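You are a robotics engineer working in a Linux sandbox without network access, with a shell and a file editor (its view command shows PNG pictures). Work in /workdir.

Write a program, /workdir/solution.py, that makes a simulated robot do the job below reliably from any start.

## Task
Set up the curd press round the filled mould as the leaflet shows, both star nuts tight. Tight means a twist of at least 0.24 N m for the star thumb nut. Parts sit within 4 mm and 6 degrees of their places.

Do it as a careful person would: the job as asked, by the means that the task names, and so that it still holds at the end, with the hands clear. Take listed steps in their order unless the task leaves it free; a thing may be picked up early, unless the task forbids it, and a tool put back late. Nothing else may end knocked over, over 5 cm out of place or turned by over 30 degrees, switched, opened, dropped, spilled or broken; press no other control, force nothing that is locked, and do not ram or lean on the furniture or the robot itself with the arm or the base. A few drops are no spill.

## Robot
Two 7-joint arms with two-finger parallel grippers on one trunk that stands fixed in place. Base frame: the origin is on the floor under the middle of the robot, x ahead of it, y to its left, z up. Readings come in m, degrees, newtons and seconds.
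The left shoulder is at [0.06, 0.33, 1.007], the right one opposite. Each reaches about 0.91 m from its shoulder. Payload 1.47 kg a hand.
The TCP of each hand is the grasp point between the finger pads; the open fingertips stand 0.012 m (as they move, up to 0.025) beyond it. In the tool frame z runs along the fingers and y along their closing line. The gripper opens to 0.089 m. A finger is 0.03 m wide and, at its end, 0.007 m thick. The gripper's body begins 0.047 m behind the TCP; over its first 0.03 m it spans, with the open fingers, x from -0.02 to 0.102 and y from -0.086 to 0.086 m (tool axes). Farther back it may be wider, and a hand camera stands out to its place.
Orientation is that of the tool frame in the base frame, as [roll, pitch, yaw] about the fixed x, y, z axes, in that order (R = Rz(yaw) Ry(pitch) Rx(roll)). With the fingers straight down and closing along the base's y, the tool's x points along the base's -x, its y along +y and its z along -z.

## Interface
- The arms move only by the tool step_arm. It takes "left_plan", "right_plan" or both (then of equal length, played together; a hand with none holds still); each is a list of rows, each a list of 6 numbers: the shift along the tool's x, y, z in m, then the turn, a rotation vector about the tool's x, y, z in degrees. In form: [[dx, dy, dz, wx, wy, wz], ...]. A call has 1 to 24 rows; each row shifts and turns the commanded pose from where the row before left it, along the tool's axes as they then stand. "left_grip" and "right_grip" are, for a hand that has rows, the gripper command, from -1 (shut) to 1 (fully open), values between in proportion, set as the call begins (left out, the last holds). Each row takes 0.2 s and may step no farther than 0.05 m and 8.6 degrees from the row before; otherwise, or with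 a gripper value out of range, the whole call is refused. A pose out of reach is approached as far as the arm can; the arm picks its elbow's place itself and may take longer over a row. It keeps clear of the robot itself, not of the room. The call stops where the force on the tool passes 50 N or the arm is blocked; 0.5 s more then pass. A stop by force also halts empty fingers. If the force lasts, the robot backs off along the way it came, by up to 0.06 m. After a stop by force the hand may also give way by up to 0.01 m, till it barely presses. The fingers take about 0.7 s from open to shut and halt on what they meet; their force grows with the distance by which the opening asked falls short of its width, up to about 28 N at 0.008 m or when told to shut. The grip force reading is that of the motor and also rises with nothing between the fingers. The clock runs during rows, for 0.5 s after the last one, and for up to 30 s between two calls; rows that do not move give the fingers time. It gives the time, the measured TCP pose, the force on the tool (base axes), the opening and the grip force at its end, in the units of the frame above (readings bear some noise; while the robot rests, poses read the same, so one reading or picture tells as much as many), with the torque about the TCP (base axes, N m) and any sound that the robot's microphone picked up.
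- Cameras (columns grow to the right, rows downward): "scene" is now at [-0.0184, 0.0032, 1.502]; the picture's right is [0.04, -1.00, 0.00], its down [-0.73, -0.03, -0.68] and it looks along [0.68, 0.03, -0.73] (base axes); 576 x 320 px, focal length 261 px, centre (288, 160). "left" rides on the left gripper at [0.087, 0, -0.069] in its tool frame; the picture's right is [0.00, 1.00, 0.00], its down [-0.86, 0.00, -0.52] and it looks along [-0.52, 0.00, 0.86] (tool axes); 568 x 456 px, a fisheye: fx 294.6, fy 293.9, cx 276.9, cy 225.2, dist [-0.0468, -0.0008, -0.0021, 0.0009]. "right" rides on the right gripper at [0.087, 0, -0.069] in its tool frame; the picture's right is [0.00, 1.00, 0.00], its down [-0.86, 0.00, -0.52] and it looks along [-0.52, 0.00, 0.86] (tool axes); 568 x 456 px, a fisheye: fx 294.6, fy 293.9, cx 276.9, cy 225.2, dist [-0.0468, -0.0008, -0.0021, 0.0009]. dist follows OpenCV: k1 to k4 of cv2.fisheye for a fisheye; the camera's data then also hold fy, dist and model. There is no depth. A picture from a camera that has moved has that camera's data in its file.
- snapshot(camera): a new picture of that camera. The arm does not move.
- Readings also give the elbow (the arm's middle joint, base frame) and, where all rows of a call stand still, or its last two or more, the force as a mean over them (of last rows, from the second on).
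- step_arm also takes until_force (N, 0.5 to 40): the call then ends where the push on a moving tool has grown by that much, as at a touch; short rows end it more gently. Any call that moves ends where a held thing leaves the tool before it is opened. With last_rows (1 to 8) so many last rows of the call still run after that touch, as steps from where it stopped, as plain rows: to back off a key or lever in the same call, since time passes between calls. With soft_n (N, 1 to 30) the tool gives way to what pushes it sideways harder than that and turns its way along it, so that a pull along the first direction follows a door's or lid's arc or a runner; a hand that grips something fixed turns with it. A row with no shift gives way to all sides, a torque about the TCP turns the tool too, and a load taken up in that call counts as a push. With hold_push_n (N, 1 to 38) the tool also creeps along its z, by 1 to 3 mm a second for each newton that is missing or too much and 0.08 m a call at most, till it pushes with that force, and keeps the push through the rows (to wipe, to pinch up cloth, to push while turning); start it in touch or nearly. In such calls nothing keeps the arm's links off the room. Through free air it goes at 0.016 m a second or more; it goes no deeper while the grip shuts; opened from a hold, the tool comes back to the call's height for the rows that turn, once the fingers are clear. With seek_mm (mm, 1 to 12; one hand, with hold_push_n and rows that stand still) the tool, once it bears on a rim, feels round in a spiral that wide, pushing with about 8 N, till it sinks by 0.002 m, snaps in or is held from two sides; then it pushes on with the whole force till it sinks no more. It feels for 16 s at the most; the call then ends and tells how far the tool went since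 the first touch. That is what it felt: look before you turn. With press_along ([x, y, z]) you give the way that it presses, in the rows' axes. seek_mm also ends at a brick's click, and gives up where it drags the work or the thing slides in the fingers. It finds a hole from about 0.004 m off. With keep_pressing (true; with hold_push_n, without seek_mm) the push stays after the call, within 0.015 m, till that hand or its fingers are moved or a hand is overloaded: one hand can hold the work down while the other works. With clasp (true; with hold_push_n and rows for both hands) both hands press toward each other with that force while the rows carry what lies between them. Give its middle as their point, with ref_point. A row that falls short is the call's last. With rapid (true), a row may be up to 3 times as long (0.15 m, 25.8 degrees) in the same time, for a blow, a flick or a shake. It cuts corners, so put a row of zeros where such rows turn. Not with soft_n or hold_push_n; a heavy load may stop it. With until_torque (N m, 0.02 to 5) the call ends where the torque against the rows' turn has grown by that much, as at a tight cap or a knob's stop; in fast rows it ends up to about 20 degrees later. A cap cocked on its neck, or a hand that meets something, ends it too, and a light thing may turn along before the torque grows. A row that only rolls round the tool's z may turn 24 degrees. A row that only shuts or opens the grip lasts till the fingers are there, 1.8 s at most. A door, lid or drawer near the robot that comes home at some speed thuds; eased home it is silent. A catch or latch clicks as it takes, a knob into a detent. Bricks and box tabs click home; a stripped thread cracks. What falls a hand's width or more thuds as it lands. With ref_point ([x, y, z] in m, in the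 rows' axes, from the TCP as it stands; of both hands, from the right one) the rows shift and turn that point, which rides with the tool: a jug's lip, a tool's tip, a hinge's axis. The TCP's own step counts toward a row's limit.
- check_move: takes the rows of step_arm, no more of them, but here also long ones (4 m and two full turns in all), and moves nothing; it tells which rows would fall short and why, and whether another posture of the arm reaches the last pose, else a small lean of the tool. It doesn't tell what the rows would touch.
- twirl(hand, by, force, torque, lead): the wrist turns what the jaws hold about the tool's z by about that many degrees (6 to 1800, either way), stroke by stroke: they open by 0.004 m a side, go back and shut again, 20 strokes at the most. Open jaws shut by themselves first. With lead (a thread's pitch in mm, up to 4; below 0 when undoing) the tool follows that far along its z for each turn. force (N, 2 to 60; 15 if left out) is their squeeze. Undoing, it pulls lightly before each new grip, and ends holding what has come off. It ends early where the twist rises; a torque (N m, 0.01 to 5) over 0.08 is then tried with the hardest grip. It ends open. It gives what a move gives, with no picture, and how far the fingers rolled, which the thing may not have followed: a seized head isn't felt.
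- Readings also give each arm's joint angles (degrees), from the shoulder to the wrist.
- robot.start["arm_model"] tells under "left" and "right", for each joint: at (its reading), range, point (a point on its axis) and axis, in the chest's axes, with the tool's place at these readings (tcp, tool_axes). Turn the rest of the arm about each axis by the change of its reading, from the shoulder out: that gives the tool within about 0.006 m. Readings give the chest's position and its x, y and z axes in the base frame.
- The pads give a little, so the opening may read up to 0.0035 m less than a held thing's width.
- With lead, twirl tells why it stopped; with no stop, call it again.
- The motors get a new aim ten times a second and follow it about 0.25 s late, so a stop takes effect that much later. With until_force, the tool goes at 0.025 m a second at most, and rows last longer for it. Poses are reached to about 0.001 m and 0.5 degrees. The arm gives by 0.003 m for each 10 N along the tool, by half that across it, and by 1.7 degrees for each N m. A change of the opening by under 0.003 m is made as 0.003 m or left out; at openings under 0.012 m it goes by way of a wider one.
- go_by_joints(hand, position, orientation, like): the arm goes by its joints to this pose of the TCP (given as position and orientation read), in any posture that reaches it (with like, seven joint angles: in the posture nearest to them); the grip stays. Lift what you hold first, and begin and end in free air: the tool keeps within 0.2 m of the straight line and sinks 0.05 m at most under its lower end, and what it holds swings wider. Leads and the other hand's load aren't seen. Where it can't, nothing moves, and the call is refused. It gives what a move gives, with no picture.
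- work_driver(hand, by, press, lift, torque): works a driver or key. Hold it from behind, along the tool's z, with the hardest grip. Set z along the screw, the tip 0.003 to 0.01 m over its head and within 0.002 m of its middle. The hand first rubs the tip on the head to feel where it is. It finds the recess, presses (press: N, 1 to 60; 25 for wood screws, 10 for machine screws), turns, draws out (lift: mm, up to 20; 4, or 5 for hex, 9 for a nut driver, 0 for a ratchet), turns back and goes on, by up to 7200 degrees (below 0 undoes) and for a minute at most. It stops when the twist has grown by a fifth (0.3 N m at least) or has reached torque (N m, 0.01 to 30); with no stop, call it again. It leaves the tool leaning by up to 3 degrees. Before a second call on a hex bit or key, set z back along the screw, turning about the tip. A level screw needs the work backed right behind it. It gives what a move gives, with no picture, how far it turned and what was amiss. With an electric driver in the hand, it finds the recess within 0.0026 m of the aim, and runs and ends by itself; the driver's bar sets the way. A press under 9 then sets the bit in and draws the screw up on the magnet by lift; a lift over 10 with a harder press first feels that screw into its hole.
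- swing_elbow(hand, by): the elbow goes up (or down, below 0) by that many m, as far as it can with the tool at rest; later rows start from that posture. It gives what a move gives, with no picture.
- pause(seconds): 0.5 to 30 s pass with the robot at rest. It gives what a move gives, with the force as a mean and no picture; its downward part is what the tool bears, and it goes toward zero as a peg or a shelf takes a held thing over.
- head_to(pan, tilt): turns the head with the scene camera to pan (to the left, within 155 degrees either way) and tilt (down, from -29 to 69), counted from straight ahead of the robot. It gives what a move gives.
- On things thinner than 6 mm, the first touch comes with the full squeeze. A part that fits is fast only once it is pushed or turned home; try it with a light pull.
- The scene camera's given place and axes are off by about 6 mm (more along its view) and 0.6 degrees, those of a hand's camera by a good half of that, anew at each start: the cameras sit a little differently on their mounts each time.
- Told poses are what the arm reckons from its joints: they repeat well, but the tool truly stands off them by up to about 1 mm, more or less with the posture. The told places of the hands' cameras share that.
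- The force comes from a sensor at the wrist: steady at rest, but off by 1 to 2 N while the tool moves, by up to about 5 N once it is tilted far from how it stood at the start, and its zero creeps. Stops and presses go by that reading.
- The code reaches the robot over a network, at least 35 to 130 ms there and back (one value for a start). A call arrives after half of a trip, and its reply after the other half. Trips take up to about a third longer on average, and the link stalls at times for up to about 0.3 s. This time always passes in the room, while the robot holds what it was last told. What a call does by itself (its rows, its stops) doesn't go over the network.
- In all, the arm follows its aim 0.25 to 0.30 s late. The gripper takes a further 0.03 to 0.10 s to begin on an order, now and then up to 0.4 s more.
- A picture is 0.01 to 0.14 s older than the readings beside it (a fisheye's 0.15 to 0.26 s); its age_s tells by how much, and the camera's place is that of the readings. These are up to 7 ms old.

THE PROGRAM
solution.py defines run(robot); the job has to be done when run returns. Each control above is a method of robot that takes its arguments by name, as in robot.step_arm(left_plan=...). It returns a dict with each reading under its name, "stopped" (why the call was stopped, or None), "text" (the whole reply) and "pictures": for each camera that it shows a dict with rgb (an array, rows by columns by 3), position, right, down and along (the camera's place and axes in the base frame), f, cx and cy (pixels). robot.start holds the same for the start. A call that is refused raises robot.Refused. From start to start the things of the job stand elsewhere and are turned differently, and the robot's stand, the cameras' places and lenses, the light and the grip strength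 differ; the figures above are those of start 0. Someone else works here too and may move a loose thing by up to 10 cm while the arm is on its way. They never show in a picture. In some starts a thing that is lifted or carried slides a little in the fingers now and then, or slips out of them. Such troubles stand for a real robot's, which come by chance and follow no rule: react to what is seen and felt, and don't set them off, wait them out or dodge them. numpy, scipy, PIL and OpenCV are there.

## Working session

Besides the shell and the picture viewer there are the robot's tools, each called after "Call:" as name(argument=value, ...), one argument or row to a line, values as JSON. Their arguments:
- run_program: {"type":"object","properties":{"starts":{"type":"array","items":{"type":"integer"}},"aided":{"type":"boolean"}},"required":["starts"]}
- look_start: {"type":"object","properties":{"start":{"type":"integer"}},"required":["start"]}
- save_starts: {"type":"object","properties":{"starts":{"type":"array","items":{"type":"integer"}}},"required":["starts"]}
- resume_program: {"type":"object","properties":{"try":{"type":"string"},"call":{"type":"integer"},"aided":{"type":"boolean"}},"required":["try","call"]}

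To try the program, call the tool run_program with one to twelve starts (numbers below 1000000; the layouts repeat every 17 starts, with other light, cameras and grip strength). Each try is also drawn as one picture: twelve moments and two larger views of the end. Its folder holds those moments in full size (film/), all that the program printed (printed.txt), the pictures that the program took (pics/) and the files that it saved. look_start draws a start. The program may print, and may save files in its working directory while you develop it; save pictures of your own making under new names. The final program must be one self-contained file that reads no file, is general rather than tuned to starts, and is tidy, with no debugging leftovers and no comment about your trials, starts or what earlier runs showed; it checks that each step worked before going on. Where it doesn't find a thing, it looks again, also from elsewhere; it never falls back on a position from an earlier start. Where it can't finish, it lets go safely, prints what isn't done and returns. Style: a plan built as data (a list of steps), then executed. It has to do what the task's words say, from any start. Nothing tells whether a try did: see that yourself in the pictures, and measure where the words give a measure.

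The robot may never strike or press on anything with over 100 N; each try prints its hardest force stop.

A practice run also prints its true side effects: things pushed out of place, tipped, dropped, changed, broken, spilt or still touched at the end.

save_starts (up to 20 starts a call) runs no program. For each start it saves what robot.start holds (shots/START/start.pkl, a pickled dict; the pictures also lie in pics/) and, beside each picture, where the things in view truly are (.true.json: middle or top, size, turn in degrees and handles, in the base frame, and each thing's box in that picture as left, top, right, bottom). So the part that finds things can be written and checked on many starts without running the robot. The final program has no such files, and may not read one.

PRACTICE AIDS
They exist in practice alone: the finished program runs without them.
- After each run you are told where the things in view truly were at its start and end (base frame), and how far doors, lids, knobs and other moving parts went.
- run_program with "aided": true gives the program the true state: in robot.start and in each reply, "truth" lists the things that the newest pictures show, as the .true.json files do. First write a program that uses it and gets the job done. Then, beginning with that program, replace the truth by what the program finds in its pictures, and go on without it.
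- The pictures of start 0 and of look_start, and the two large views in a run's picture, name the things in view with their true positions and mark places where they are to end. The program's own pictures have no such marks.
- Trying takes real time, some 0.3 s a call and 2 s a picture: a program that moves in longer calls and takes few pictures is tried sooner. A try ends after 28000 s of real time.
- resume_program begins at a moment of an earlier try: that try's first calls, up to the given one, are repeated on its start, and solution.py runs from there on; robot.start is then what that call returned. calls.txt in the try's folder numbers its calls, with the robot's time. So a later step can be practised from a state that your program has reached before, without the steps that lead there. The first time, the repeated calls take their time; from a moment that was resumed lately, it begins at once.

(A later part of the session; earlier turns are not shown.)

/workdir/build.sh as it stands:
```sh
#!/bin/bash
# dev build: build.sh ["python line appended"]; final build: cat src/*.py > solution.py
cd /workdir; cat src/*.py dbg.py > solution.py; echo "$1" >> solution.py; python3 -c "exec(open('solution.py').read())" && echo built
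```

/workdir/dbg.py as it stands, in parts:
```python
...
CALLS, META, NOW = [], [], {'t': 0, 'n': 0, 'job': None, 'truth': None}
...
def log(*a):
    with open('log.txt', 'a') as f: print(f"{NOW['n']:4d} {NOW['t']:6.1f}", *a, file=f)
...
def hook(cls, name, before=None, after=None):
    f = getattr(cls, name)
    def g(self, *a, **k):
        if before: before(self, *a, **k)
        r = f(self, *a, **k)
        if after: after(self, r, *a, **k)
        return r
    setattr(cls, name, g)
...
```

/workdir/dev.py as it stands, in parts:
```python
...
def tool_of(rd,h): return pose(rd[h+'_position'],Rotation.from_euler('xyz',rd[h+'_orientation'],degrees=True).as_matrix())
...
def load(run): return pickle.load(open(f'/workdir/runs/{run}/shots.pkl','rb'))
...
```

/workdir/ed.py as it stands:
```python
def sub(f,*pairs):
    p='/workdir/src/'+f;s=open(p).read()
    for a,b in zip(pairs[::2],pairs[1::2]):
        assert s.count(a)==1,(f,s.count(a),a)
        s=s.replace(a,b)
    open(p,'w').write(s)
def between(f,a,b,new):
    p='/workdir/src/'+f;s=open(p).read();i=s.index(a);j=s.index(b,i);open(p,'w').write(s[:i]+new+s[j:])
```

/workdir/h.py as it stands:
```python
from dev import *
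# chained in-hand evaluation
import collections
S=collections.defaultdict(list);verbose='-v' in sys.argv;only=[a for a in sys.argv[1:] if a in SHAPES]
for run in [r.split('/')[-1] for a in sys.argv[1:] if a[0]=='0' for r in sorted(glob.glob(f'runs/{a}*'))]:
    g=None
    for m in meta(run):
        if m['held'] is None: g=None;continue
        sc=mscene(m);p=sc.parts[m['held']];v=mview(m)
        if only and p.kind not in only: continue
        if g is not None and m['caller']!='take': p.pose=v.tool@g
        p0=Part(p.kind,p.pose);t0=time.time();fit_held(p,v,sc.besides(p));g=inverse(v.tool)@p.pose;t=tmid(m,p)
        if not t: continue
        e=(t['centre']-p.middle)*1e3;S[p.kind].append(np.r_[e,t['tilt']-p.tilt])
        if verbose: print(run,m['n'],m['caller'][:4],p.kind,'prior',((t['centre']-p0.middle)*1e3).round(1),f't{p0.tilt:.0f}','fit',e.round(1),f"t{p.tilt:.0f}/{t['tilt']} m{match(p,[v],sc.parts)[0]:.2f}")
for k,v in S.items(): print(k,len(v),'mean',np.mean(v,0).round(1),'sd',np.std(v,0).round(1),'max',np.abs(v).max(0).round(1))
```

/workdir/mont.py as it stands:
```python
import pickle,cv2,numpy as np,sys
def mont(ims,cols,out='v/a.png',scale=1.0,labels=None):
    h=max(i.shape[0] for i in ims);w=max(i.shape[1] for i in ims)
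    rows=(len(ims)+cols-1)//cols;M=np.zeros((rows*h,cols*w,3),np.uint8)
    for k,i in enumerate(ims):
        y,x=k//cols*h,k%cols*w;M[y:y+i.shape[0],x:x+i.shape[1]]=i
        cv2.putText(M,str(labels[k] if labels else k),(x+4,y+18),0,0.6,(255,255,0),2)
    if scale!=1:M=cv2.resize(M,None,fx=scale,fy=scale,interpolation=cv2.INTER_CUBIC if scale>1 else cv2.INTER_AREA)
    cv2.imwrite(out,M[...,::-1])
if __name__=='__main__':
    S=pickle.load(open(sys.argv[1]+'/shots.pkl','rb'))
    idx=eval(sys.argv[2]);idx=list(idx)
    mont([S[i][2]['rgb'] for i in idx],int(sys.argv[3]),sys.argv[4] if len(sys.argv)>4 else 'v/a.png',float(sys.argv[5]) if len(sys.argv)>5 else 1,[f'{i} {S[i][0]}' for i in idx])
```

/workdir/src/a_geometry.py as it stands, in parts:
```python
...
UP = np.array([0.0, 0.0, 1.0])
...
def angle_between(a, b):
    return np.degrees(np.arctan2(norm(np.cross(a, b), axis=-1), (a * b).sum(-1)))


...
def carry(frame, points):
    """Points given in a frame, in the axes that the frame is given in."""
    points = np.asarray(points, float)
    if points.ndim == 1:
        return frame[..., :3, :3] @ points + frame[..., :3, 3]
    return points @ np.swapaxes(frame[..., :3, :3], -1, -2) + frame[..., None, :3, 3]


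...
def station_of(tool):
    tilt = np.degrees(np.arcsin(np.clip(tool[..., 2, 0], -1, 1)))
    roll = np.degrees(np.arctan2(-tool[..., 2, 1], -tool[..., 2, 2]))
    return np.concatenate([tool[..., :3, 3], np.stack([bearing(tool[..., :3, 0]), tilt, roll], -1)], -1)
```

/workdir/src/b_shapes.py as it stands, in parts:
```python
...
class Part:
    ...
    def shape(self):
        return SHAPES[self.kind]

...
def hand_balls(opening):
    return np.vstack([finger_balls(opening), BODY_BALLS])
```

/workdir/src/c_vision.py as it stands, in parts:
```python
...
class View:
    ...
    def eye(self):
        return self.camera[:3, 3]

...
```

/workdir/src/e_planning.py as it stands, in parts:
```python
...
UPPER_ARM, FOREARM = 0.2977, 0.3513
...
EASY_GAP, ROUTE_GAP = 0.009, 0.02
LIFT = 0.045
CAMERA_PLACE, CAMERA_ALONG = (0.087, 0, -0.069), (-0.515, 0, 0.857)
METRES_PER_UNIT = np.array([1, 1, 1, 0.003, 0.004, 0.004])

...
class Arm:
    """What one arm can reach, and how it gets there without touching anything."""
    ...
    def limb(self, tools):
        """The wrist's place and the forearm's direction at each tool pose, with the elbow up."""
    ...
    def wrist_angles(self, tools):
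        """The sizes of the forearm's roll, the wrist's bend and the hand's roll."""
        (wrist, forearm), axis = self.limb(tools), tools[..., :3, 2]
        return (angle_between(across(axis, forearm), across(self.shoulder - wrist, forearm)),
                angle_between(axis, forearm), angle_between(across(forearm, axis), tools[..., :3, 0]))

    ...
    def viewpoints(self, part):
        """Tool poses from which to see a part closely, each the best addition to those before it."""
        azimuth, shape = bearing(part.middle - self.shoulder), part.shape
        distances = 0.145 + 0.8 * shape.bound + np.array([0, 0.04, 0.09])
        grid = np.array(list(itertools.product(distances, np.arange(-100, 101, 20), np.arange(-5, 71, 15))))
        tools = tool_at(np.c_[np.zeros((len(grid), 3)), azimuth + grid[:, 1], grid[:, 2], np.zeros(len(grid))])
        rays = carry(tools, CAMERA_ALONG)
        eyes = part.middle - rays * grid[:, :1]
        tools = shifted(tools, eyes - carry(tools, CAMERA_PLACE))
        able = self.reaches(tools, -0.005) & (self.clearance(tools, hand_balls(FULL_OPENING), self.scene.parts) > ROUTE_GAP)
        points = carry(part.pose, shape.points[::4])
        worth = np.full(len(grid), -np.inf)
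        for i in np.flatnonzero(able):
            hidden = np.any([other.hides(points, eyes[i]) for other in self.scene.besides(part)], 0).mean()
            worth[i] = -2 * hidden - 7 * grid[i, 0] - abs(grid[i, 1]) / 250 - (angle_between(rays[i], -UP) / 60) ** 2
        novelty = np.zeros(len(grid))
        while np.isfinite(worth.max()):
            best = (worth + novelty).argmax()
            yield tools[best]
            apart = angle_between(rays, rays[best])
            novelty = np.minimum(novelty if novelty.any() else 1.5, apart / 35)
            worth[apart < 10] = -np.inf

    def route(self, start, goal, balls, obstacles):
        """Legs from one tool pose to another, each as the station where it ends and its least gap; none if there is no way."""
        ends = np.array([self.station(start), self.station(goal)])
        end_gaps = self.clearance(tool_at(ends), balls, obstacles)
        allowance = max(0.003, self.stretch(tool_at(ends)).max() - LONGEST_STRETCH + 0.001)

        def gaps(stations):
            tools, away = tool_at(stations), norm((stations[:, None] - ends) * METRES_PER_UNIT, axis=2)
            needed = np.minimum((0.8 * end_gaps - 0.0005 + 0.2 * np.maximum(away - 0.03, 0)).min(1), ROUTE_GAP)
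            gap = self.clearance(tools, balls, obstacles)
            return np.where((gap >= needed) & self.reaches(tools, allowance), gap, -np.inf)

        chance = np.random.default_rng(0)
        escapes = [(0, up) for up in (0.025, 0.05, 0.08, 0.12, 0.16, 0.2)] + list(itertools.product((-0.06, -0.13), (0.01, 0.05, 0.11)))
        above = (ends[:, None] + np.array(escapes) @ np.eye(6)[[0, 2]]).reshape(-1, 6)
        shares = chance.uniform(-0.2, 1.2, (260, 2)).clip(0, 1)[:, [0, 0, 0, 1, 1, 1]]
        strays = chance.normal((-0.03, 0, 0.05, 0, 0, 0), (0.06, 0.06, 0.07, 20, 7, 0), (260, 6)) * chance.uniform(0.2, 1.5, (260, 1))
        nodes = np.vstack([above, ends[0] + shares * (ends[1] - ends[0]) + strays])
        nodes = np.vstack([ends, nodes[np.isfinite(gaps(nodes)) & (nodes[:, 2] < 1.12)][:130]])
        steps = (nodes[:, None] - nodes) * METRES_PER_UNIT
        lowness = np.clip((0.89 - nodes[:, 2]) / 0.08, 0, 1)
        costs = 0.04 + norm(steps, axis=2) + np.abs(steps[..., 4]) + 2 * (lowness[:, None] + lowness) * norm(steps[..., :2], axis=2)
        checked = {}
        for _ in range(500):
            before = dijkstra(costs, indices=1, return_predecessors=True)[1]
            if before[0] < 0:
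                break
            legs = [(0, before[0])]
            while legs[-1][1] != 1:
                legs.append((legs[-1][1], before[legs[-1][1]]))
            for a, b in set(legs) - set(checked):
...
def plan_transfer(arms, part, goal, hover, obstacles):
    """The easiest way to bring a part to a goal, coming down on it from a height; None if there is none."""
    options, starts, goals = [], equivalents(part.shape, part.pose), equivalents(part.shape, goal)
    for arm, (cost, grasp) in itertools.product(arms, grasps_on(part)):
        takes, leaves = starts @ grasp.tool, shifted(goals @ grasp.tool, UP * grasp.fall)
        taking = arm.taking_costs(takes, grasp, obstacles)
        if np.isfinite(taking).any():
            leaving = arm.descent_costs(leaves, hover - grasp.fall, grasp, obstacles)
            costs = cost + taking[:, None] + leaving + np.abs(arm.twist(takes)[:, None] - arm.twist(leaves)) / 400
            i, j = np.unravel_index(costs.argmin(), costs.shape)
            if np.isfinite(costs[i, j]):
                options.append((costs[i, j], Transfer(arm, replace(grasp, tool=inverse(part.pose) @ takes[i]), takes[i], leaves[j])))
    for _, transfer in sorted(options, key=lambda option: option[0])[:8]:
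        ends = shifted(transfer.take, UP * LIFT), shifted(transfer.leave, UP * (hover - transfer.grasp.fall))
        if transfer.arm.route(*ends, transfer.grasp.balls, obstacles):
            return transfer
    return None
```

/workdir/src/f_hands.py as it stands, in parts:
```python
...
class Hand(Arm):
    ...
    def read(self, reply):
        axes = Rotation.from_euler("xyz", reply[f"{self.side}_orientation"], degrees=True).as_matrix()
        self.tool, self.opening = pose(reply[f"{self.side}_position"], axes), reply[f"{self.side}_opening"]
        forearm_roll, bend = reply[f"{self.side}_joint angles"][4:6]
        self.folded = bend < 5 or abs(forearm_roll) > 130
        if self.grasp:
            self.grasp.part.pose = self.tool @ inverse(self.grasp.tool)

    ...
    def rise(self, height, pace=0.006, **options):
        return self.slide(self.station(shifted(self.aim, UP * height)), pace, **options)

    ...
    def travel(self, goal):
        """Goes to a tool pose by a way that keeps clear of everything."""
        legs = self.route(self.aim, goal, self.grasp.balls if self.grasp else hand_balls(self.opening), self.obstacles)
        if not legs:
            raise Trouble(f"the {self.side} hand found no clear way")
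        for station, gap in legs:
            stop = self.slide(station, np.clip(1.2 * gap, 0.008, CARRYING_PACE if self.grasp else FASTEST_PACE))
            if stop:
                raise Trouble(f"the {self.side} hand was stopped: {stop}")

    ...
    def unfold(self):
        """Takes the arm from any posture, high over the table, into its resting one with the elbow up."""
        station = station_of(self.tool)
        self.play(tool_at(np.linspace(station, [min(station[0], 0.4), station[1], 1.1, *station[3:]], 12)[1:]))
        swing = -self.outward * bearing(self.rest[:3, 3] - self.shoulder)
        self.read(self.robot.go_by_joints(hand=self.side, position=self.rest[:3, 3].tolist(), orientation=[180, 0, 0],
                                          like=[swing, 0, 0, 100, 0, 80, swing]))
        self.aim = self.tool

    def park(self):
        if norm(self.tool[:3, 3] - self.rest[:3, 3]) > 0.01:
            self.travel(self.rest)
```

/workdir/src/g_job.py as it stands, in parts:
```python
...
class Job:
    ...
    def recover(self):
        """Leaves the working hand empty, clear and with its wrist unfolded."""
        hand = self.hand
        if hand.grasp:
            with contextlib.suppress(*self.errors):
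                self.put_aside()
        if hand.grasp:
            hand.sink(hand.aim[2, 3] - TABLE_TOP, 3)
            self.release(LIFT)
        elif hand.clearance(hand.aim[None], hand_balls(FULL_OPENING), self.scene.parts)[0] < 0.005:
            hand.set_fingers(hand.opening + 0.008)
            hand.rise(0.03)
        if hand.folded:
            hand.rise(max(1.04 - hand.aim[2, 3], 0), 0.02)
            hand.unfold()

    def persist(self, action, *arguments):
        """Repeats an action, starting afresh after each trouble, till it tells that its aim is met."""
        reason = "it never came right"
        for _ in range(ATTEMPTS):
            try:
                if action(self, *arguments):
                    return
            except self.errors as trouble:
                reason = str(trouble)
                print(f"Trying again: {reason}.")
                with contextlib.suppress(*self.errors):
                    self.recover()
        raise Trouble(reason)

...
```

```bash
cd /workdir && python3 - <<'E'
from ed import *
between('e_planning.py','        chance = np.random.default_rng(0)','        steps = (nodes','''        chance = np.random.default_rng(0)
        escapes = [(0, up) for up in (0.025, 0.05, 0.08, 0.12, 0.16, 0.2)] + list(itertools.product((-0.06, -0.13), (0.01, 0.05, 0.11)))
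        nodes = (ends[:, None] + np.array(escapes) @ np.eye(6)[[0, 2]]).reshape(-1, 6)
        shares = chance.uniform(-0.2, 1.2, (300, 2)).clip(0, 1)[:, [0, 0, 0, 1, 1, 1]]
        strays = chance.normal((-0.03, 0, 0.05, 0, 0, 0), (0.06, 0.06, 0.07, 20, 0, 0), (300, 6)) * chance.uniform(0.2, 1.5, (300, 1))
        strays += ends[0] + shares * (ends[1] - ends[0])
        if not level:
            strays[::2, 4] *= chance.uniform(-0.3, 1, 150).clip(0)
        nodes = np.vstack([nodes, strays])
        nodes = np.vstack([ends, nodes[np.isfinite(gaps(nodes)) & (nodes[:, 2] < 1.12)][:140]])
''')
sub('e_planning.py','''    def route(self, start, goal, balls, obstacles):
        """Legs from one tool pose to another, each as the station where it ends and its least gap; none if there is no way."""
''','''    def route(self, start, goal, balls, obstacles, level=False):
        """Legs from one tool pose to another, each as the station where it ends and its least gap; none if there is no way.

        With level, the tool's tilt changes no more than it must.
        """
''','transfer.grasp.balls, obstacles):','transfer.grasp.balls, obstacles, part.kind in FILLED):',
'LIFT = 0.045\n','LIFT = 0.045\nFILLED = ("mould",)\n',
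'np.arange(-5, 71, 15)','np.arange(-5, 56, 15)',
'''        points = carry(part.pose, shape.points[::4])
''','''        able &= self.wrist_angles(tools)[0] < 75
        points = carry(part.pose, shape.points[::4])
''')
sub('f_hands.py','''        legs = self.route(self.aim, goal, self.grasp.balls if self.grasp else hand_balls(self.opening), self.obstacles)
''','''        balls = self.grasp.balls if self.grasp else hand_balls(self.opening)
        legs = self.route(self.aim, goal, balls, self.obstacles, self.grasp and self.grasp.part.kind in FILLED)
''','''        forearm_roll, bend = reply[f"{self.side}_joint angles"][4:6]
        self.folded = bend < 5 or abs(forearm_roll) > 130
''','''        joints, (wrist, forearm) = reply[f"{self.side}_joint angles"], self.limb(self.tool)
        elbow_drop = (wrist - FOREARM * forearm)[2] - reply[f"{self.side}_elbow"][2]
        self.awry = elbow_drop > 0.07 or joints[5] < 5 or max(abs(joints[0]), abs(joints[4])) > 130
''','''        """Takes the arm from any posture, high over the table, into its resting one with the elbow up."""
        station = station_of(self.tool)
''','''        """Takes the arm from any posture into its resting one with the elbow up."""
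        with contextlib.suppress(Trouble):
            self.park()
        self.rise(max(1.04 - self.aim[2, 3], 0), 0.02)
        station = station_of(self.tool)
''')
sub('g_job.py','''        if hand.folded:
            hand.rise(max(1.04 - hand.aim[2, 3], 0), 0.02)
            hand.unfold()
''','','"""Leaves the working hand empty, clear and with its wrist unfolded."""','"""Leaves the working hand empty and clear."""',
'''                if action(self, *arguments):''','''                if self.hand.awry and self.scene.parts:
                    self.hand.unfold()
                if action(self, *arguments):''')
E
cat > q.py <<'E'
from dev import *
for run in('020_start2','018_start7'):
  C=pickle.load(open(f'runs/{run}/calls.pkl','rb'));out=[]
  for n,k,kw,r in C[::1 if len(C)<100 else 9]:
    if 'time' not in r: continue
    h='left' if any(a.startswith('left') for a in kw) else 'right';a=Arm(h,None);w,f=a.limb(tool_of(r,h));out.append(round(1000*((w-FOREARM*f)[2]-r[h+'_elbow'][2])))
  print(out)
E
python3 q.py; cat > /tmp/u.txt <<'E'
E
sed -n '/def unfold/,$p' src/f_hands.py
```

```text
[78, 117, 118, 78, 75, 77, 86, 75, 75, 79, 74, 72, 66, 74, 67, 72, 78, 80, 77, 71, 77, 111, 118, 87, 112, 101, 100, 81, 85, 75, 70, 76, 78, 67, 78, 75, 75, 68, 69, 69, 89, 85, 97, 227, 91, 79, 85, 76, 74, 79, 82, 101, 92, 125, 120, 81, 96, 184, 101, 160, 73, 86, 103, 196, 187, 130, 135, 136, 197, 368, 301, 121, 144, 98]
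    def unfold(self):
        """Takes the arm from any posture into its resting one with the elbow up."""
        with contextlib.suppress(Trouble):
            self.park()
        self.rise(max(1.04 - self.aim[2, 3], 0), 0.02)
        station = station_of(self.tool)
        self.play(tool_at(np.linspace(station, [min(station[0], 0.4), station[1], 1.1, *station[3:]], 12)[1:]))
        swing = -self.outward * bearing(self.rest[:3, 3] - self.shoulder)
        self.read(self.robot.go_by_joints(hand=self.side, position=self.rest[:3, 3].tolist(), orientation=[180, 0, 0],
                                          like=[swing, 0, 0, 100, 0, 80, swing]))
        self.aim = self.tool

    def park(self):
        if norm(self.tool[:3, 3] - self.rest[:3, 3]) > 0.01:
            self.travel(self.rest)

Traceback (most recent call last):
  File "/workdir/q.py", line 3, in <module>
    C=pickle.load(open(f'runs/{run}/calls.pkl','rb'));out=[]
                  ~~~~^^^^^^^^^^^^^^^^^^^^^^^^^^^^^^
FileNotFoundError: [Errno 2] No such file or directory: 'runs/018_start7/calls.pkl'
```

```bash
cd /workdir && python3 - <<'E'
from ed import *
sub('f_hands.py','''        joints, (wrist, forearm) = reply[f"{self.side}_joint angles"], self.limb(self.tool)
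        elbow_drop = (wrist - FOREARM * forearm)[2] - reply[f"{self.side}_elbow"][2]
        self.awry = elbow_drop > 0.07 or joints[5] < 5 or max(abs(joints[0]), abs(joints[4])) > 130
''','''        joints, line = reply[f"{self.side}_joint angles"], self.limb(self.tool)[0] - self.shoulder
        swivel = angle_between(np.cross(line, reply[f"{self.side}_elbow"] - self.shoulder), np.cross(line, UP))
        self.awry = swivel > 40 or joints[5] < 5 or max(abs(joints[0]), abs(joints[4])) > 130
''','''        with contextlib.suppress(Trouble):
            self.park()
        self.rise(max(1.04 - self.aim[2, 3], 0), 0.02)
''','''        self.rise(max(1.04 - self.aim[2, 3], 0), 0.02)
''')
sub('g_job.py','''                if self.hand.awry and self.scene.parts:
                    self.hand.unfold()
''','''                self.straighten()
''','''    def persist(self''','''    def straighten(self):
        """Brings the working arm back into its usual posture if the elbow has swung out or the wrist has folded."""
        if self.hand.awry and self.scene.parts:
            with contextlib.suppress(Trouble):
                self.hand.park()
            self.hand.unfold()

    def persist(self''')
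E
cat >> dbg.py <<'E'
hook(Hand, 'unfold', before=lambda h: log('UNFOLD', h.side, NOW.get('rep', {}).get(h.side + '_joint angles')))
E
./build.sh
```

```text
built
```

Call:
run_program(
  starts=[2,3,4,7,9,11,12,16],
  aided=true,
)

```text
start 2: the program ran to its end; ended at 1065 s after 596 calls; force stops 0; side effects: none; picture: runs/021_start2/film.png
truly, at the start (base frame, m): press base middle [0.685, -0.022, 0.854], turned -179.0 degrees; whey tray middle [0.605, 0.225, 0.769], turned -90.0 degrees; draining stand middle [0.711, 0.379, 0.771], turned 48.0 degrees; cheese mould middle [0.75, 0.198, 0.793], turned -90.0 degrees; follower disc middle [0.72, -0.305, 0.778], turned -90.0 degrees; pressure block middle [0.734, -0.388, 0.782], turned -24.0 degrees; cross bar middle [0.665, -0.228, 0.782], turned 0.0 degrees; brass collar middle [0.549, -0.045, 0.768], turned -102.0 degrees; brass collar middle [0.557, -0.15, 0.768], turned 147.0 degrees; star thumb nut middle [0.595, -0.355, 0.77], turned 169.0 degrees; star thumb nut middle [0.607, -0.426, 0.761], turned 32.0 degrees; dairy board middle [0.7, -0.02, 0.761], turned -90.0 degrees
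truly, at the end (base frame, m): press base middle [0.685, -0.022, 0.854], turned -179.0 degrees; whey tray middle [0.685, -0.022, 0.797], turned -178.0 degrees; draining stand middle [0.684, -0.022, 0.804], turned 21.0 degrees; cheese mould middle [0.684, -0.023, 0.833], turned -119.0 degrees; follower disc middle [0.684, -0.022, 0.861], turned -69.0 degrees; pressure block middle [0.684, -0.021, 0.875], turned 6.0 degrees; cross bar middle [0.685, -0.022, 0.906], turned 1.0 degrees; brass collar middle [0.549, -0.045, 0.768], turned -102.0 degrees; star thumb nut middle [0.595, -0.355, 0.77], turned 169.0 degrees; star thumb nut middle [0.607, -0.426, 0.761], turned 32.0 degrees
truly, parts that move: nutcracker lever turns from -95 (shut) to 0 (open) degrees: -95 at the start, -95 to -95 on the way, -95 at the end; cherry stoner plunger slides from 0 (shut) to 34 (open) mm: -0 at the start, -0 to -0 on the way, -0 at the end
Trying again: the left hand was stopped: the arm fell short.
Trying again: the bar slipped out of the fingers.
Trying again: the collar can't be taken as it lies.
Trying again: the collar can't be taken as it lies.
Trying again: the collar can't be taken as it lies.
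Trying again: the collar can't be taken as it lies.
Trying again: the collar can't be taken as it lies.
Trying again: the collar can't be taken as it lies.
Trying again: the collar can't be taken as it lies.
Giving up: the collar can't be taken as it lies. Not done: put a collar on the second rod; put a star nut on the first rod; put a star nut on the second rod; run the first nut down; tighten both nuts.

start 3: the program ran to its end; ended at 1595 s after 895 calls; force stops 0; side effects: none; picture: runs/021_start3/film.png
truly, at the start (base frame, m): press base middle [0.719, -0.045, 0.854], turned -114.0 degrees; whey tray middle [0.597, 0.343, 0.769], turned 2.0 degrees; draining stand middle [0.774, 0.381, 0.771], turned -12.0 degrees; cheese mould middle [0.678, 0.169, 0.793], turned -1.0 degrees; follower disc middle [0.72, -0.305, 0.778], turned -90.0 degrees; pressure block middle [0.606, -0.431, 0.777], turned 144.0 degrees; cross bar middle [0.665, -0.228, 0.782], turned 0.0 degrees; brass collar middle [0.545, -0.164, 0.768], turned -98.0 degrees; brass collar middle [0.545, -0.311, 0.768], turned -134.0 degrees; star thumb nut middle [0.63, -0.3, 0.77], turned -90.0 degrees; star thumb nut middle [0.741, -0.395, 0.77], turned 28.0 degrees; dairy board middle [0.7, -0.02, 0.761], turned -90.0 degrees
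truly, at the end (base frame, m): press base middle [0.719, -0.045, 0.854], turned -114.0 degrees; whey tray middle [0.72, -0.046, 0.797], turned -114.0 degrees; draining stand middle [0.719, -0.046, 0.804], turned -36.0 degrees; cheese mould middle [0.72, -0.046, 0.833], turned -21.0 degrees; follower disc middle [0.719, -0.045, 0.861], turned -67.0 degrees; pressure block middle [0.72, -0.045, 0.875], turned -142.0 degrees; cross bar middle [0.718, -0.045, 0.906], turned 66.0 degrees; brass collar middle [0.545, -0.164, 0.768], turned -98.0 degrees; brass collar middle [0.759, 0.047, 0.914], turned -149.0 degrees; star thumb nut middle [0.63, -0.3, 0.77], turned -90.0 degrees; star thumb nut middle [0.741, -0.395, 0.77], turned 28.0 degrees
truly, parts that move: nutcracker lever turns from -95 (shut) to 0 (open) degrees: -95 at the start, -95 to -95 on the way, -95 at the end
Trying again: the stand slipped out of the fingers.
Trying again: the right hand was stopped: the arm fell short.
Trying again: the right hand was stopped: the arm fell short.
Trying again: the collar was not found again.
Trying again: the collar was not found again.
Trying again: the collar was not found again.
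Trying again: the collar was not found again.
Trying again: the collar slipped out of the fingers.
Trying again: the collar can't be taken as it lies.
Trying again: the collar can't be taken as it lies.
Trying again: the collar can't be taken as it lies.
Trying again: the collar can't be taken as it lies.
Trying again: the collar can't be taken as it lies.
Trying again: the collar can't be taken as it lies.
Trying again: the collar can't be taken as it lies.
Giving up: the collar can't be taken as it lies. Not done: put a collar on the second rod; put a star nut on the first rod; put a star nut on the second rod; run the first nut down; tighten both nuts.

start 4: the program ran to its end; ended at 1536 s after 926 calls; force stops 0; side effects: none; picture: runs/021_start4/film.png
truly, at the start (base frame, m): press base middle [0.688, 0.053, 0.854], turned -1.0 degrees; whey tray middle [0.583, 0.238, 0.769], turned 83.0 degrees; draining stand middle [0.735, 0.32, 0.772], turned -90.0 degrees; cheese mould middle [0.75, 0.198, 0.793], turned -90.0 degrees; follower disc middle [0.72, -0.305, 0.778], turned -90.0 degrees; pressure block middle [0.736, -0.383, 0.782], turned -69.0 degrees; cross bar middle [0.665, -0.228, 0.782], turned 0.0 degrees; brass collar middle [0.543, -0.172, 0.768], turned 38.0 degrees; brass collar middle [0.588, -0.167, 0.768], turned -124.0 degrees; star thumb nut middle [0.654, -0.406, 0.77], turned 64.0 degrees; star thumb nut middle [0.593, -0.402, 0.77], turned 100.0 degrees
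truly, at the end (base frame, m): press base middle [0.543, 0.313, 0.851], turned 100.0 degrees; whey tray middle [0.545, 0.313, 0.794], turned 100.0 degrees; draining stand middle [0.544, 0.314, 0.801], turned -18.0 degrees; cheese mould middle [0.544, 0.316, 0.831], turned -1.0 degrees; follower disc middle [0.544, 0.315, 0.858], turned 30.0 degrees; pressure block middle [0.544, 0.314, 0.872], turned 76.0 degrees; cross bar middle [0.542, 0.313, 0.902], turned 100.0 degrees; star thumb nut middle [0.556, 0.215, 0.935], turned 159.0 degrees; star thumb nut middle [0.522, 0.412, 0.936], turned 115.0 degrees
truly, parts that move: cherry stoner plunger slides from 0 (shut) to 34 (open) mm: -0 at the start, -0 to -0 on the way, -0 at the end
Trying again: the bar slipped out of the fingers.
Trying again: the nut is not where it was put.
Trying again: row 1 steps farther than a row can; nothing moved.
Trying again: row 1 steps farther than a row can; nothing moved.
Trying again: row 1 steps farther than a row can; nothing moved.
Trying again: row 1 steps farther than a row can; nothing moved.
Trying again: row 1 steps farther than a row can; nothing moved.
Trying again: the left hand was stopped: the arm fell short.
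Trying again: row 1 steps farther than a row can; nothing moved.
Giving up: row 1 steps farther than a row can; nothing moved. Not done: tighten both nuts.

start 7: the program ran to its end; ended at 355 s after 207 calls; force stops 0; side effects: none; picture: runs/021_start7/film.png
truly, at the start (base frame, m): press base middle [0.693, -0.037, 0.854], turned -122.0 degrees; whey tray middle [0.605, 0.225, 0.769], turned -90.0 degrees; draining stand middle [0.803, 0.381, 0.771], turned 128.0 degrees; cheese mould middle [0.75, 0.198, 0.793], turned -90.0 degrees; follower disc middle [0.751, -0.312, 0.778], turned -16.0 degrees; pressure block middle [0.741, -0.407, 0.782], turned -170.0 degrees; cross bar middle [0.665, -0.228, 0.782], turned 0.0 degrees; brass collar middle [0.553, -0.318, 0.768], turned 17.0 degrees; brass collar middle [0.576, -0.426, 0.761], turned -6.0 degrees; star thumb nut middle [0.693, -0.424, 0.765], turned -20.0 degrees; star thumb nut middle [0.632, -0.34, 0.77], turned 28.0 degrees
truly, at the end (base frame, m): press base middle [0.693, -0.037, 0.854], turned -122.0 degrees; whey tray middle [0.693, -0.036, 0.797], turned -122.0 degrees; draining stand middle [0.803, 0.381, 0.771], turned 128.0 degrees; cheese mould middle [0.75, 0.198, 0.793], turned -90.0 degrees; follower disc middle [0.751, -0.312, 0.778], turned -16.0 degrees; pressure block middle [0.741, -0.407, 0.782], turned -170.0 degrees; cross bar middle [0.665, -0.228, 0.782], turned 0.0 degrees; brass collar middle [0.553, -0.318, 0.768], turned 17.0 degrees; brass collar middle [0.576, -0.426, 0.761], turned -5.0 degrees; star thumb nut middle [0.693, -0.424, 0.765], turned -20.0 degrees; star thumb nut middle [0.632, -0.34, 0.77], turned 28.0 degrees
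truly, parts that move: nutcracker lever turns from -95 (shut) to 0 (open) degrees: -95 at the start, -95 to -95 on the way, -95 at the end
Trying again: the stand can't be seen closely.
Trying again: the stand can't be seen closely.
Trying again: the stand can't be seen closely.
Trying again: the stand can't be seen closely.
Trying again: the stand can't be seen closely.
Trying again: the stand can't be seen closely.
Trying again: the stand can't be seen closely.
Giving up: the stand can't be seen closely. Not done: put the draining stand in the tray; put the mould in the stand; put the follower on the curd; put the block over the follower's knob; put the cross bar over the rods; put a collar on the first rod; put a collar on the second rod; put a star nut on the first rod; put a star nut on the second rod; run the first nut down; tighten both nuts.

start 9: the program ran to its end; ended at 727 s after 419 calls; force stops 0; side effects: none; picture: runs/021_start9/film.png
truly, at the start (base frame, m): press base middle [0.67, -0.081, 0.854], turned -14.0 degrees; whey tray middle [0.575, 0.183, 0.769], turned -1.0 degrees; draining stand middle [0.728, 0.21, 0.772], turned 5.0 degrees; cheese mould middle [0.75, 0.098, 0.793], turned -90.0 degrees; follower disc middle [0.72, -0.405, 0.778], turned -90.0 degrees; pressure block middle [0.67, -0.554, 0.771], turned 172.0 degrees; cross bar middle [0.665, -0.328, 0.782], turned 0.0 degrees; brass collar middle [0.61, -0.247, 0.768], turned -105.0 degrees; brass collar middle [0.55, -0.392, 0.768], turned 2.0 degrees; star thumb nut middle [0.597, -0.456, 0.77], turned 117.0 degrees; star thumb nut middle [0.744, -0.481, 0.77], turned -152.0 degrees
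truly, at the end (base frame, m): press base middle [0.67, -0.081, 0.854], turned -14.0 degrees; whey tray middle [0.671, -0.082, 0.797], turned 166.0 degrees; draining stand middle [0.67, -0.082, 0.804], turned -13.0 degrees; cheese mould middle [0.671, -0.081, 0.833], turned -103.0 degrees; follower disc middle [0.67, -0.08, 0.861], turned -61.0 degrees; pressure block middle [0.558, 0.094, 0.782], turned 76.0 degrees; cross bar middle [0.665, -0.328, 0.782], turned 0.0 degrees; brass collar middle [0.61, -0.247, 0.768], turned -105.0 degrees; brass collar middle [0.55, -0.392, 0.768], turned 2.0 degrees; star thumb nut middle [0.597, -0.456, 0.77], turned 117.0 degrees; star thumb nut middle [0.744, -0.481, 0.77], turned -152.0 degrees
truly, parts that move: cherry stoner plunger slides from 0 (shut) to 34 (open) mm: -0 at the start, -0 to -0 on the way, -0 at the end; nutcracker lever turns from -95 (shut) to 0 (open) degrees: -95 at the start, -95 to -95 on the way, -95 at the end
Trying again: the left hand was stopped: the arm fell short.
Trying again: the follower slipped out of the fingers.
Trying again: the block would not go home.
Trying again: the block can't be taken as it lies.
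Trying again: the block can't be seen closely.
Trying again: the block can't be seen closely.
Trying again: the block can't be seen closely.
Trying again: the block can't be seen closely.
Trying again: the block can't be seen closely.
Giving up: the block can't be seen closely. Not done: put the block over the follower's knob; put the cross bar over the rods; put a collar on the first rod; put a collar on the second rod; put a star nut on the first rod; put a star nut on the second rod; run the first nut down; tighten both nuts.

start 11: the program ran to its end; ended at 855 s after 517 calls; force stops 0; side effects: none; picture: runs/021_start11/film.png
truly, at the start (base frame, m): press base middle [0.64, -0.053, 0.854], turned -95.0 degrees; whey tray middle [0.605, 0.175, 0.769], turned -90.0 degrees; draining stand middle [0.718, 0.289, 0.772], turned -179.0 degrees; cheese mould middle [0.75, 0.148, 0.793], turned -90.0 degrees; follower disc middle [0.72, -0.355, 0.778], turned -90.0 degrees; pressure block middle [0.761, -0.508, 0.771], turned -178.0 degrees; cross bar middle [0.665, -0.278, 0.782], turned 0.0 degrees; brass collar middle [0.572, -0.228, 0.768], turned -29.0 degrees; brass collar middle [0.667, -0.22, 0.768], turned -120.0 degrees; star thumb nut middle [0.625, -0.416, 0.77], turned -1.0 degrees; star thumb nut middle [0.629, -0.476, 0.761], turned -60.0 degrees
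truly, at the end (base frame, m): press base middle [0.64, -0.053, 0.854], turned -95.0 degrees; whey tray middle [0.64, -0.053, 0.797], turned -96.0 degrees; draining stand middle [0.641, -0.052, 0.804], turned 155.0 degrees; cheese mould middle [0.641, -0.052, 0.833], turned -103.0 degrees; follower disc middle [0.64, -0.053, 0.861], turned -65.0 degrees; pressure block middle [0.761, -0.508, 0.771], turned -178.0 degrees; cross bar middle [0.665, -0.278, 0.782], turned 0.0 degrees; brass collar middle [0.572, -0.228, 0.768], turned -29.0 degrees; brass collar middle [0.667, -0.22, 0.768], turned -120.0 degrees; star thumb nut middle [0.625, -0.416, 0.77], turned -1.0 degrees; star thumb nut middle [0.629, -0.476, 0.761], turned -60.0 degrees
truly, parts that move: cherry stoner plunger slides from 0 (shut) to 34 (open) mm: -0 at the start, -0 to -0 on the way, -0 at the end; nutcracker lever turns from -95 (shut) to 0 (open) degrees: -95 at the start, -95 to -95 on the way, -95 at the end
Trying again: the tray would not go home.
Trying again: the tray slipped out of the fingers.
Trying again: the mould slipped out of the fingers.
Trying again: the block is no longer where it was.
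Trying again: the block is no longer where it was.
Trying again: the block is no longer where it was.
Trying again: the block is no longer where it was.
Trying again: the block is no longer where it was.
Trying again: the block is no longer where it was.
Trying again: the block is no longer where it was.
Giving up: the block is no longer where it was. Not done: put the block over the follower's knob; put the cross bar over the rods; put a collar on the first rod; put a collar on the second rod; put a star nut on the first rod; put a star nut on the second rod; run the first nut down; tighten both nuts.

start 12: the program ran to its end; ended at 984 s after 550 calls; force stops 0; side effects: none; picture: runs/021_start12/film.png
truly, at the start (base frame, m): press base middle [0.617, -0.061, 0.854], turned -97.0 degrees; whey tray middle [0.605, 0.225, 0.769], turned -90.0 degrees; draining stand middle [0.73, 0.384, 0.77], turned 176.0 degrees; cheese mould middle [0.717, 0.144, 0.793], turned 27.0 degrees; follower disc middle [0.72, -0.305, 0.778], turned -90.0 degrees; pressure block middle [0.734, -0.395, 0.782], turned 118.0 degrees; cross bar middle [0.665, -0.228, 0.782], turned 0.0 degrees; brass collar middle [0.563, -0.428, 0.759], turned 179.0 degrees; brass collar middle [0.564, -0.371, 0.768], turned -91.0 degrees; star thumb nut middle [0.63, -0.3, 0.77], turned -90.0 degrees; star thumb nut middle [0.591, -0.358, 0.77], turned -177.0 degrees
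truly, at the end (base frame, m): press base middle [0.617, -0.061, 0.854], turned -97.0 degrees; whey tray middle [0.617, -0.061, 0.797], turned -97.0 degrees; draining stand middle [0.618, -0.061, 0.804], turned 140.0 degrees; cheese mould middle [0.618, -0.062, 0.833], turned 10.0 degrees; follower disc middle [0.618, -0.062, 0.861], turned -67.0 degrees; pressure block middle [0.619, -0.061, 0.875], turned 150.0 degrees; cross bar middle [0.617, -0.061, 0.906], turned 83.0 degrees; brass collar middle [0.563, -0.428, 0.759], turned 179.0 degrees; brass collar middle [0.629, 0.038, 0.914], turned -26.0 degrees; star thumb nut middle [0.63, -0.3, 0.77], turned -90.0 degrees; star thumb nut middle [0.595, -0.355, 0.77], turned 178.0 degrees
truly, parts that move: nutcracker lever turns from -95 (shut) to 0 (open) degrees: -95 at the start, -95 to -95 on the way, -95 at the end
Trying again: the tray is no longer where it was.
Trying again: the left hand was stopped: the arm fell short.
Trying again: the fingers did not get a good hold of the collar.
Trying again: the collar can't be taken as it lies.
Trying again: the collar can't be taken as it lies.
Trying again: the collar can't be taken as it lies.
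Trying again: the collar can't be taken as it lies.
Trying again: the collar can't be taken as it lies.
Trying again: the collar can't be taken as it lies.
Trying again: the collar can't be taken as it lies.
Giving up: the collar can't be taken as it lies. Not done: put a collar on the second rod; put a star nut on the first rod; put a star nut on the second rod; run the first nut down; tighten both nuts.

start 16: the program ran to its end; ended at 1013 s after 603 calls; force stops 0; side effects: none; picture: runs/021_start16/film.png
truly, at the start (base frame, m): press base middle [0.733, -0.1, 0.854], turned -90.0 degrees; whey tray middle [0.605, 0.125, 0.769], turned -90.0 degrees; draining stand middle [0.717, 0.231, 0.772], turned -1.0 degrees; cheese mould middle [0.709, 0.082, 0.793], turned 93.0 degrees; follower disc middle [0.72, -0.405, 0.778], turned -90.0 degrees; pressure block middle [0.714, -0.492, 0.782], turned -40.0 degrees; cross bar middle [0.665, -0.328, 0.782], turned 0.0 degrees; brass collar middle [0.551, -0.497, 0.768], turned -130.0 degrees; brass collar middle [0.612, -0.259, 0.768], turned -125.0 degrees; star thumb nut middle [0.778, -0.462, 0.77], turned 173.0 degrees; star thumb nut middle [0.568, -0.434, 0.77], turned 73.0 degrees; dairy board middle [0.7, -0.12, 0.761], turned -90.0 degrees
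truly, at the end (base frame, m): press base middle [0.733, -0.1, 0.854], turned -90.0 degrees; whey tray middle [0.734, -0.101, 0.797], turned -90.0 degrees; draining stand middle [0.732, -0.101, 0.804], turned -50.0 degrees; cheese mould middle [0.733, -0.1, 0.833], turned 73.0 degrees; follower disc middle [0.733, -0.1, 0.861], turned -59.0 degrees; pressure block middle [0.733, -0.101, 0.875], turned -10.0 degrees; cross bar middle [0.733, -0.1, 0.906], turned -90.0 degrees; brass collar middle [0.551, -0.497, 0.768], turned -130.0 degrees; brass collar middle [0.734, 0.0, 0.914], turned -138.0 degrees; star thumb nut middle [0.778, -0.462, 0.77], turned 173.0 degrees; star thumb nut middle [0.568, -0.434, 0.77], turned 73.0 degrees
truly, parts that move: cherry stoner plunger slides from 0 (shut) to 34 (open) mm: -0 at the start, -0 to -0 on the way, -0 at the end; nutcracker lever turns from -95 (shut) to 0 (open) degrees: -95 at the start, -95 to -95 on the way, -95 at the end
Trying again: the left hand was stopped: the arm fell short.
Trying again: the right hand was stopped: the arm fell short.
Trying again: the bar is no longer where it was.
Trying again: the collar can't be taken as it lies.
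Trying again: the collar can't be taken as it lies.
Trying again: the collar can't be taken as it lies.
Trying again: the collar can't be taken as it lies.
Trying again: the collar can't be taken as it lies.
Trying again: the collar can't be taken as it lies.
Trying again: the collar can't be taken as it lies.
Giving up: the collar can't be taken as it lies. Not done: put a collar on the second rod; put a star nut on the first rod; put a star nut on the second rod; run the first nut down; tighten both nuts.
```

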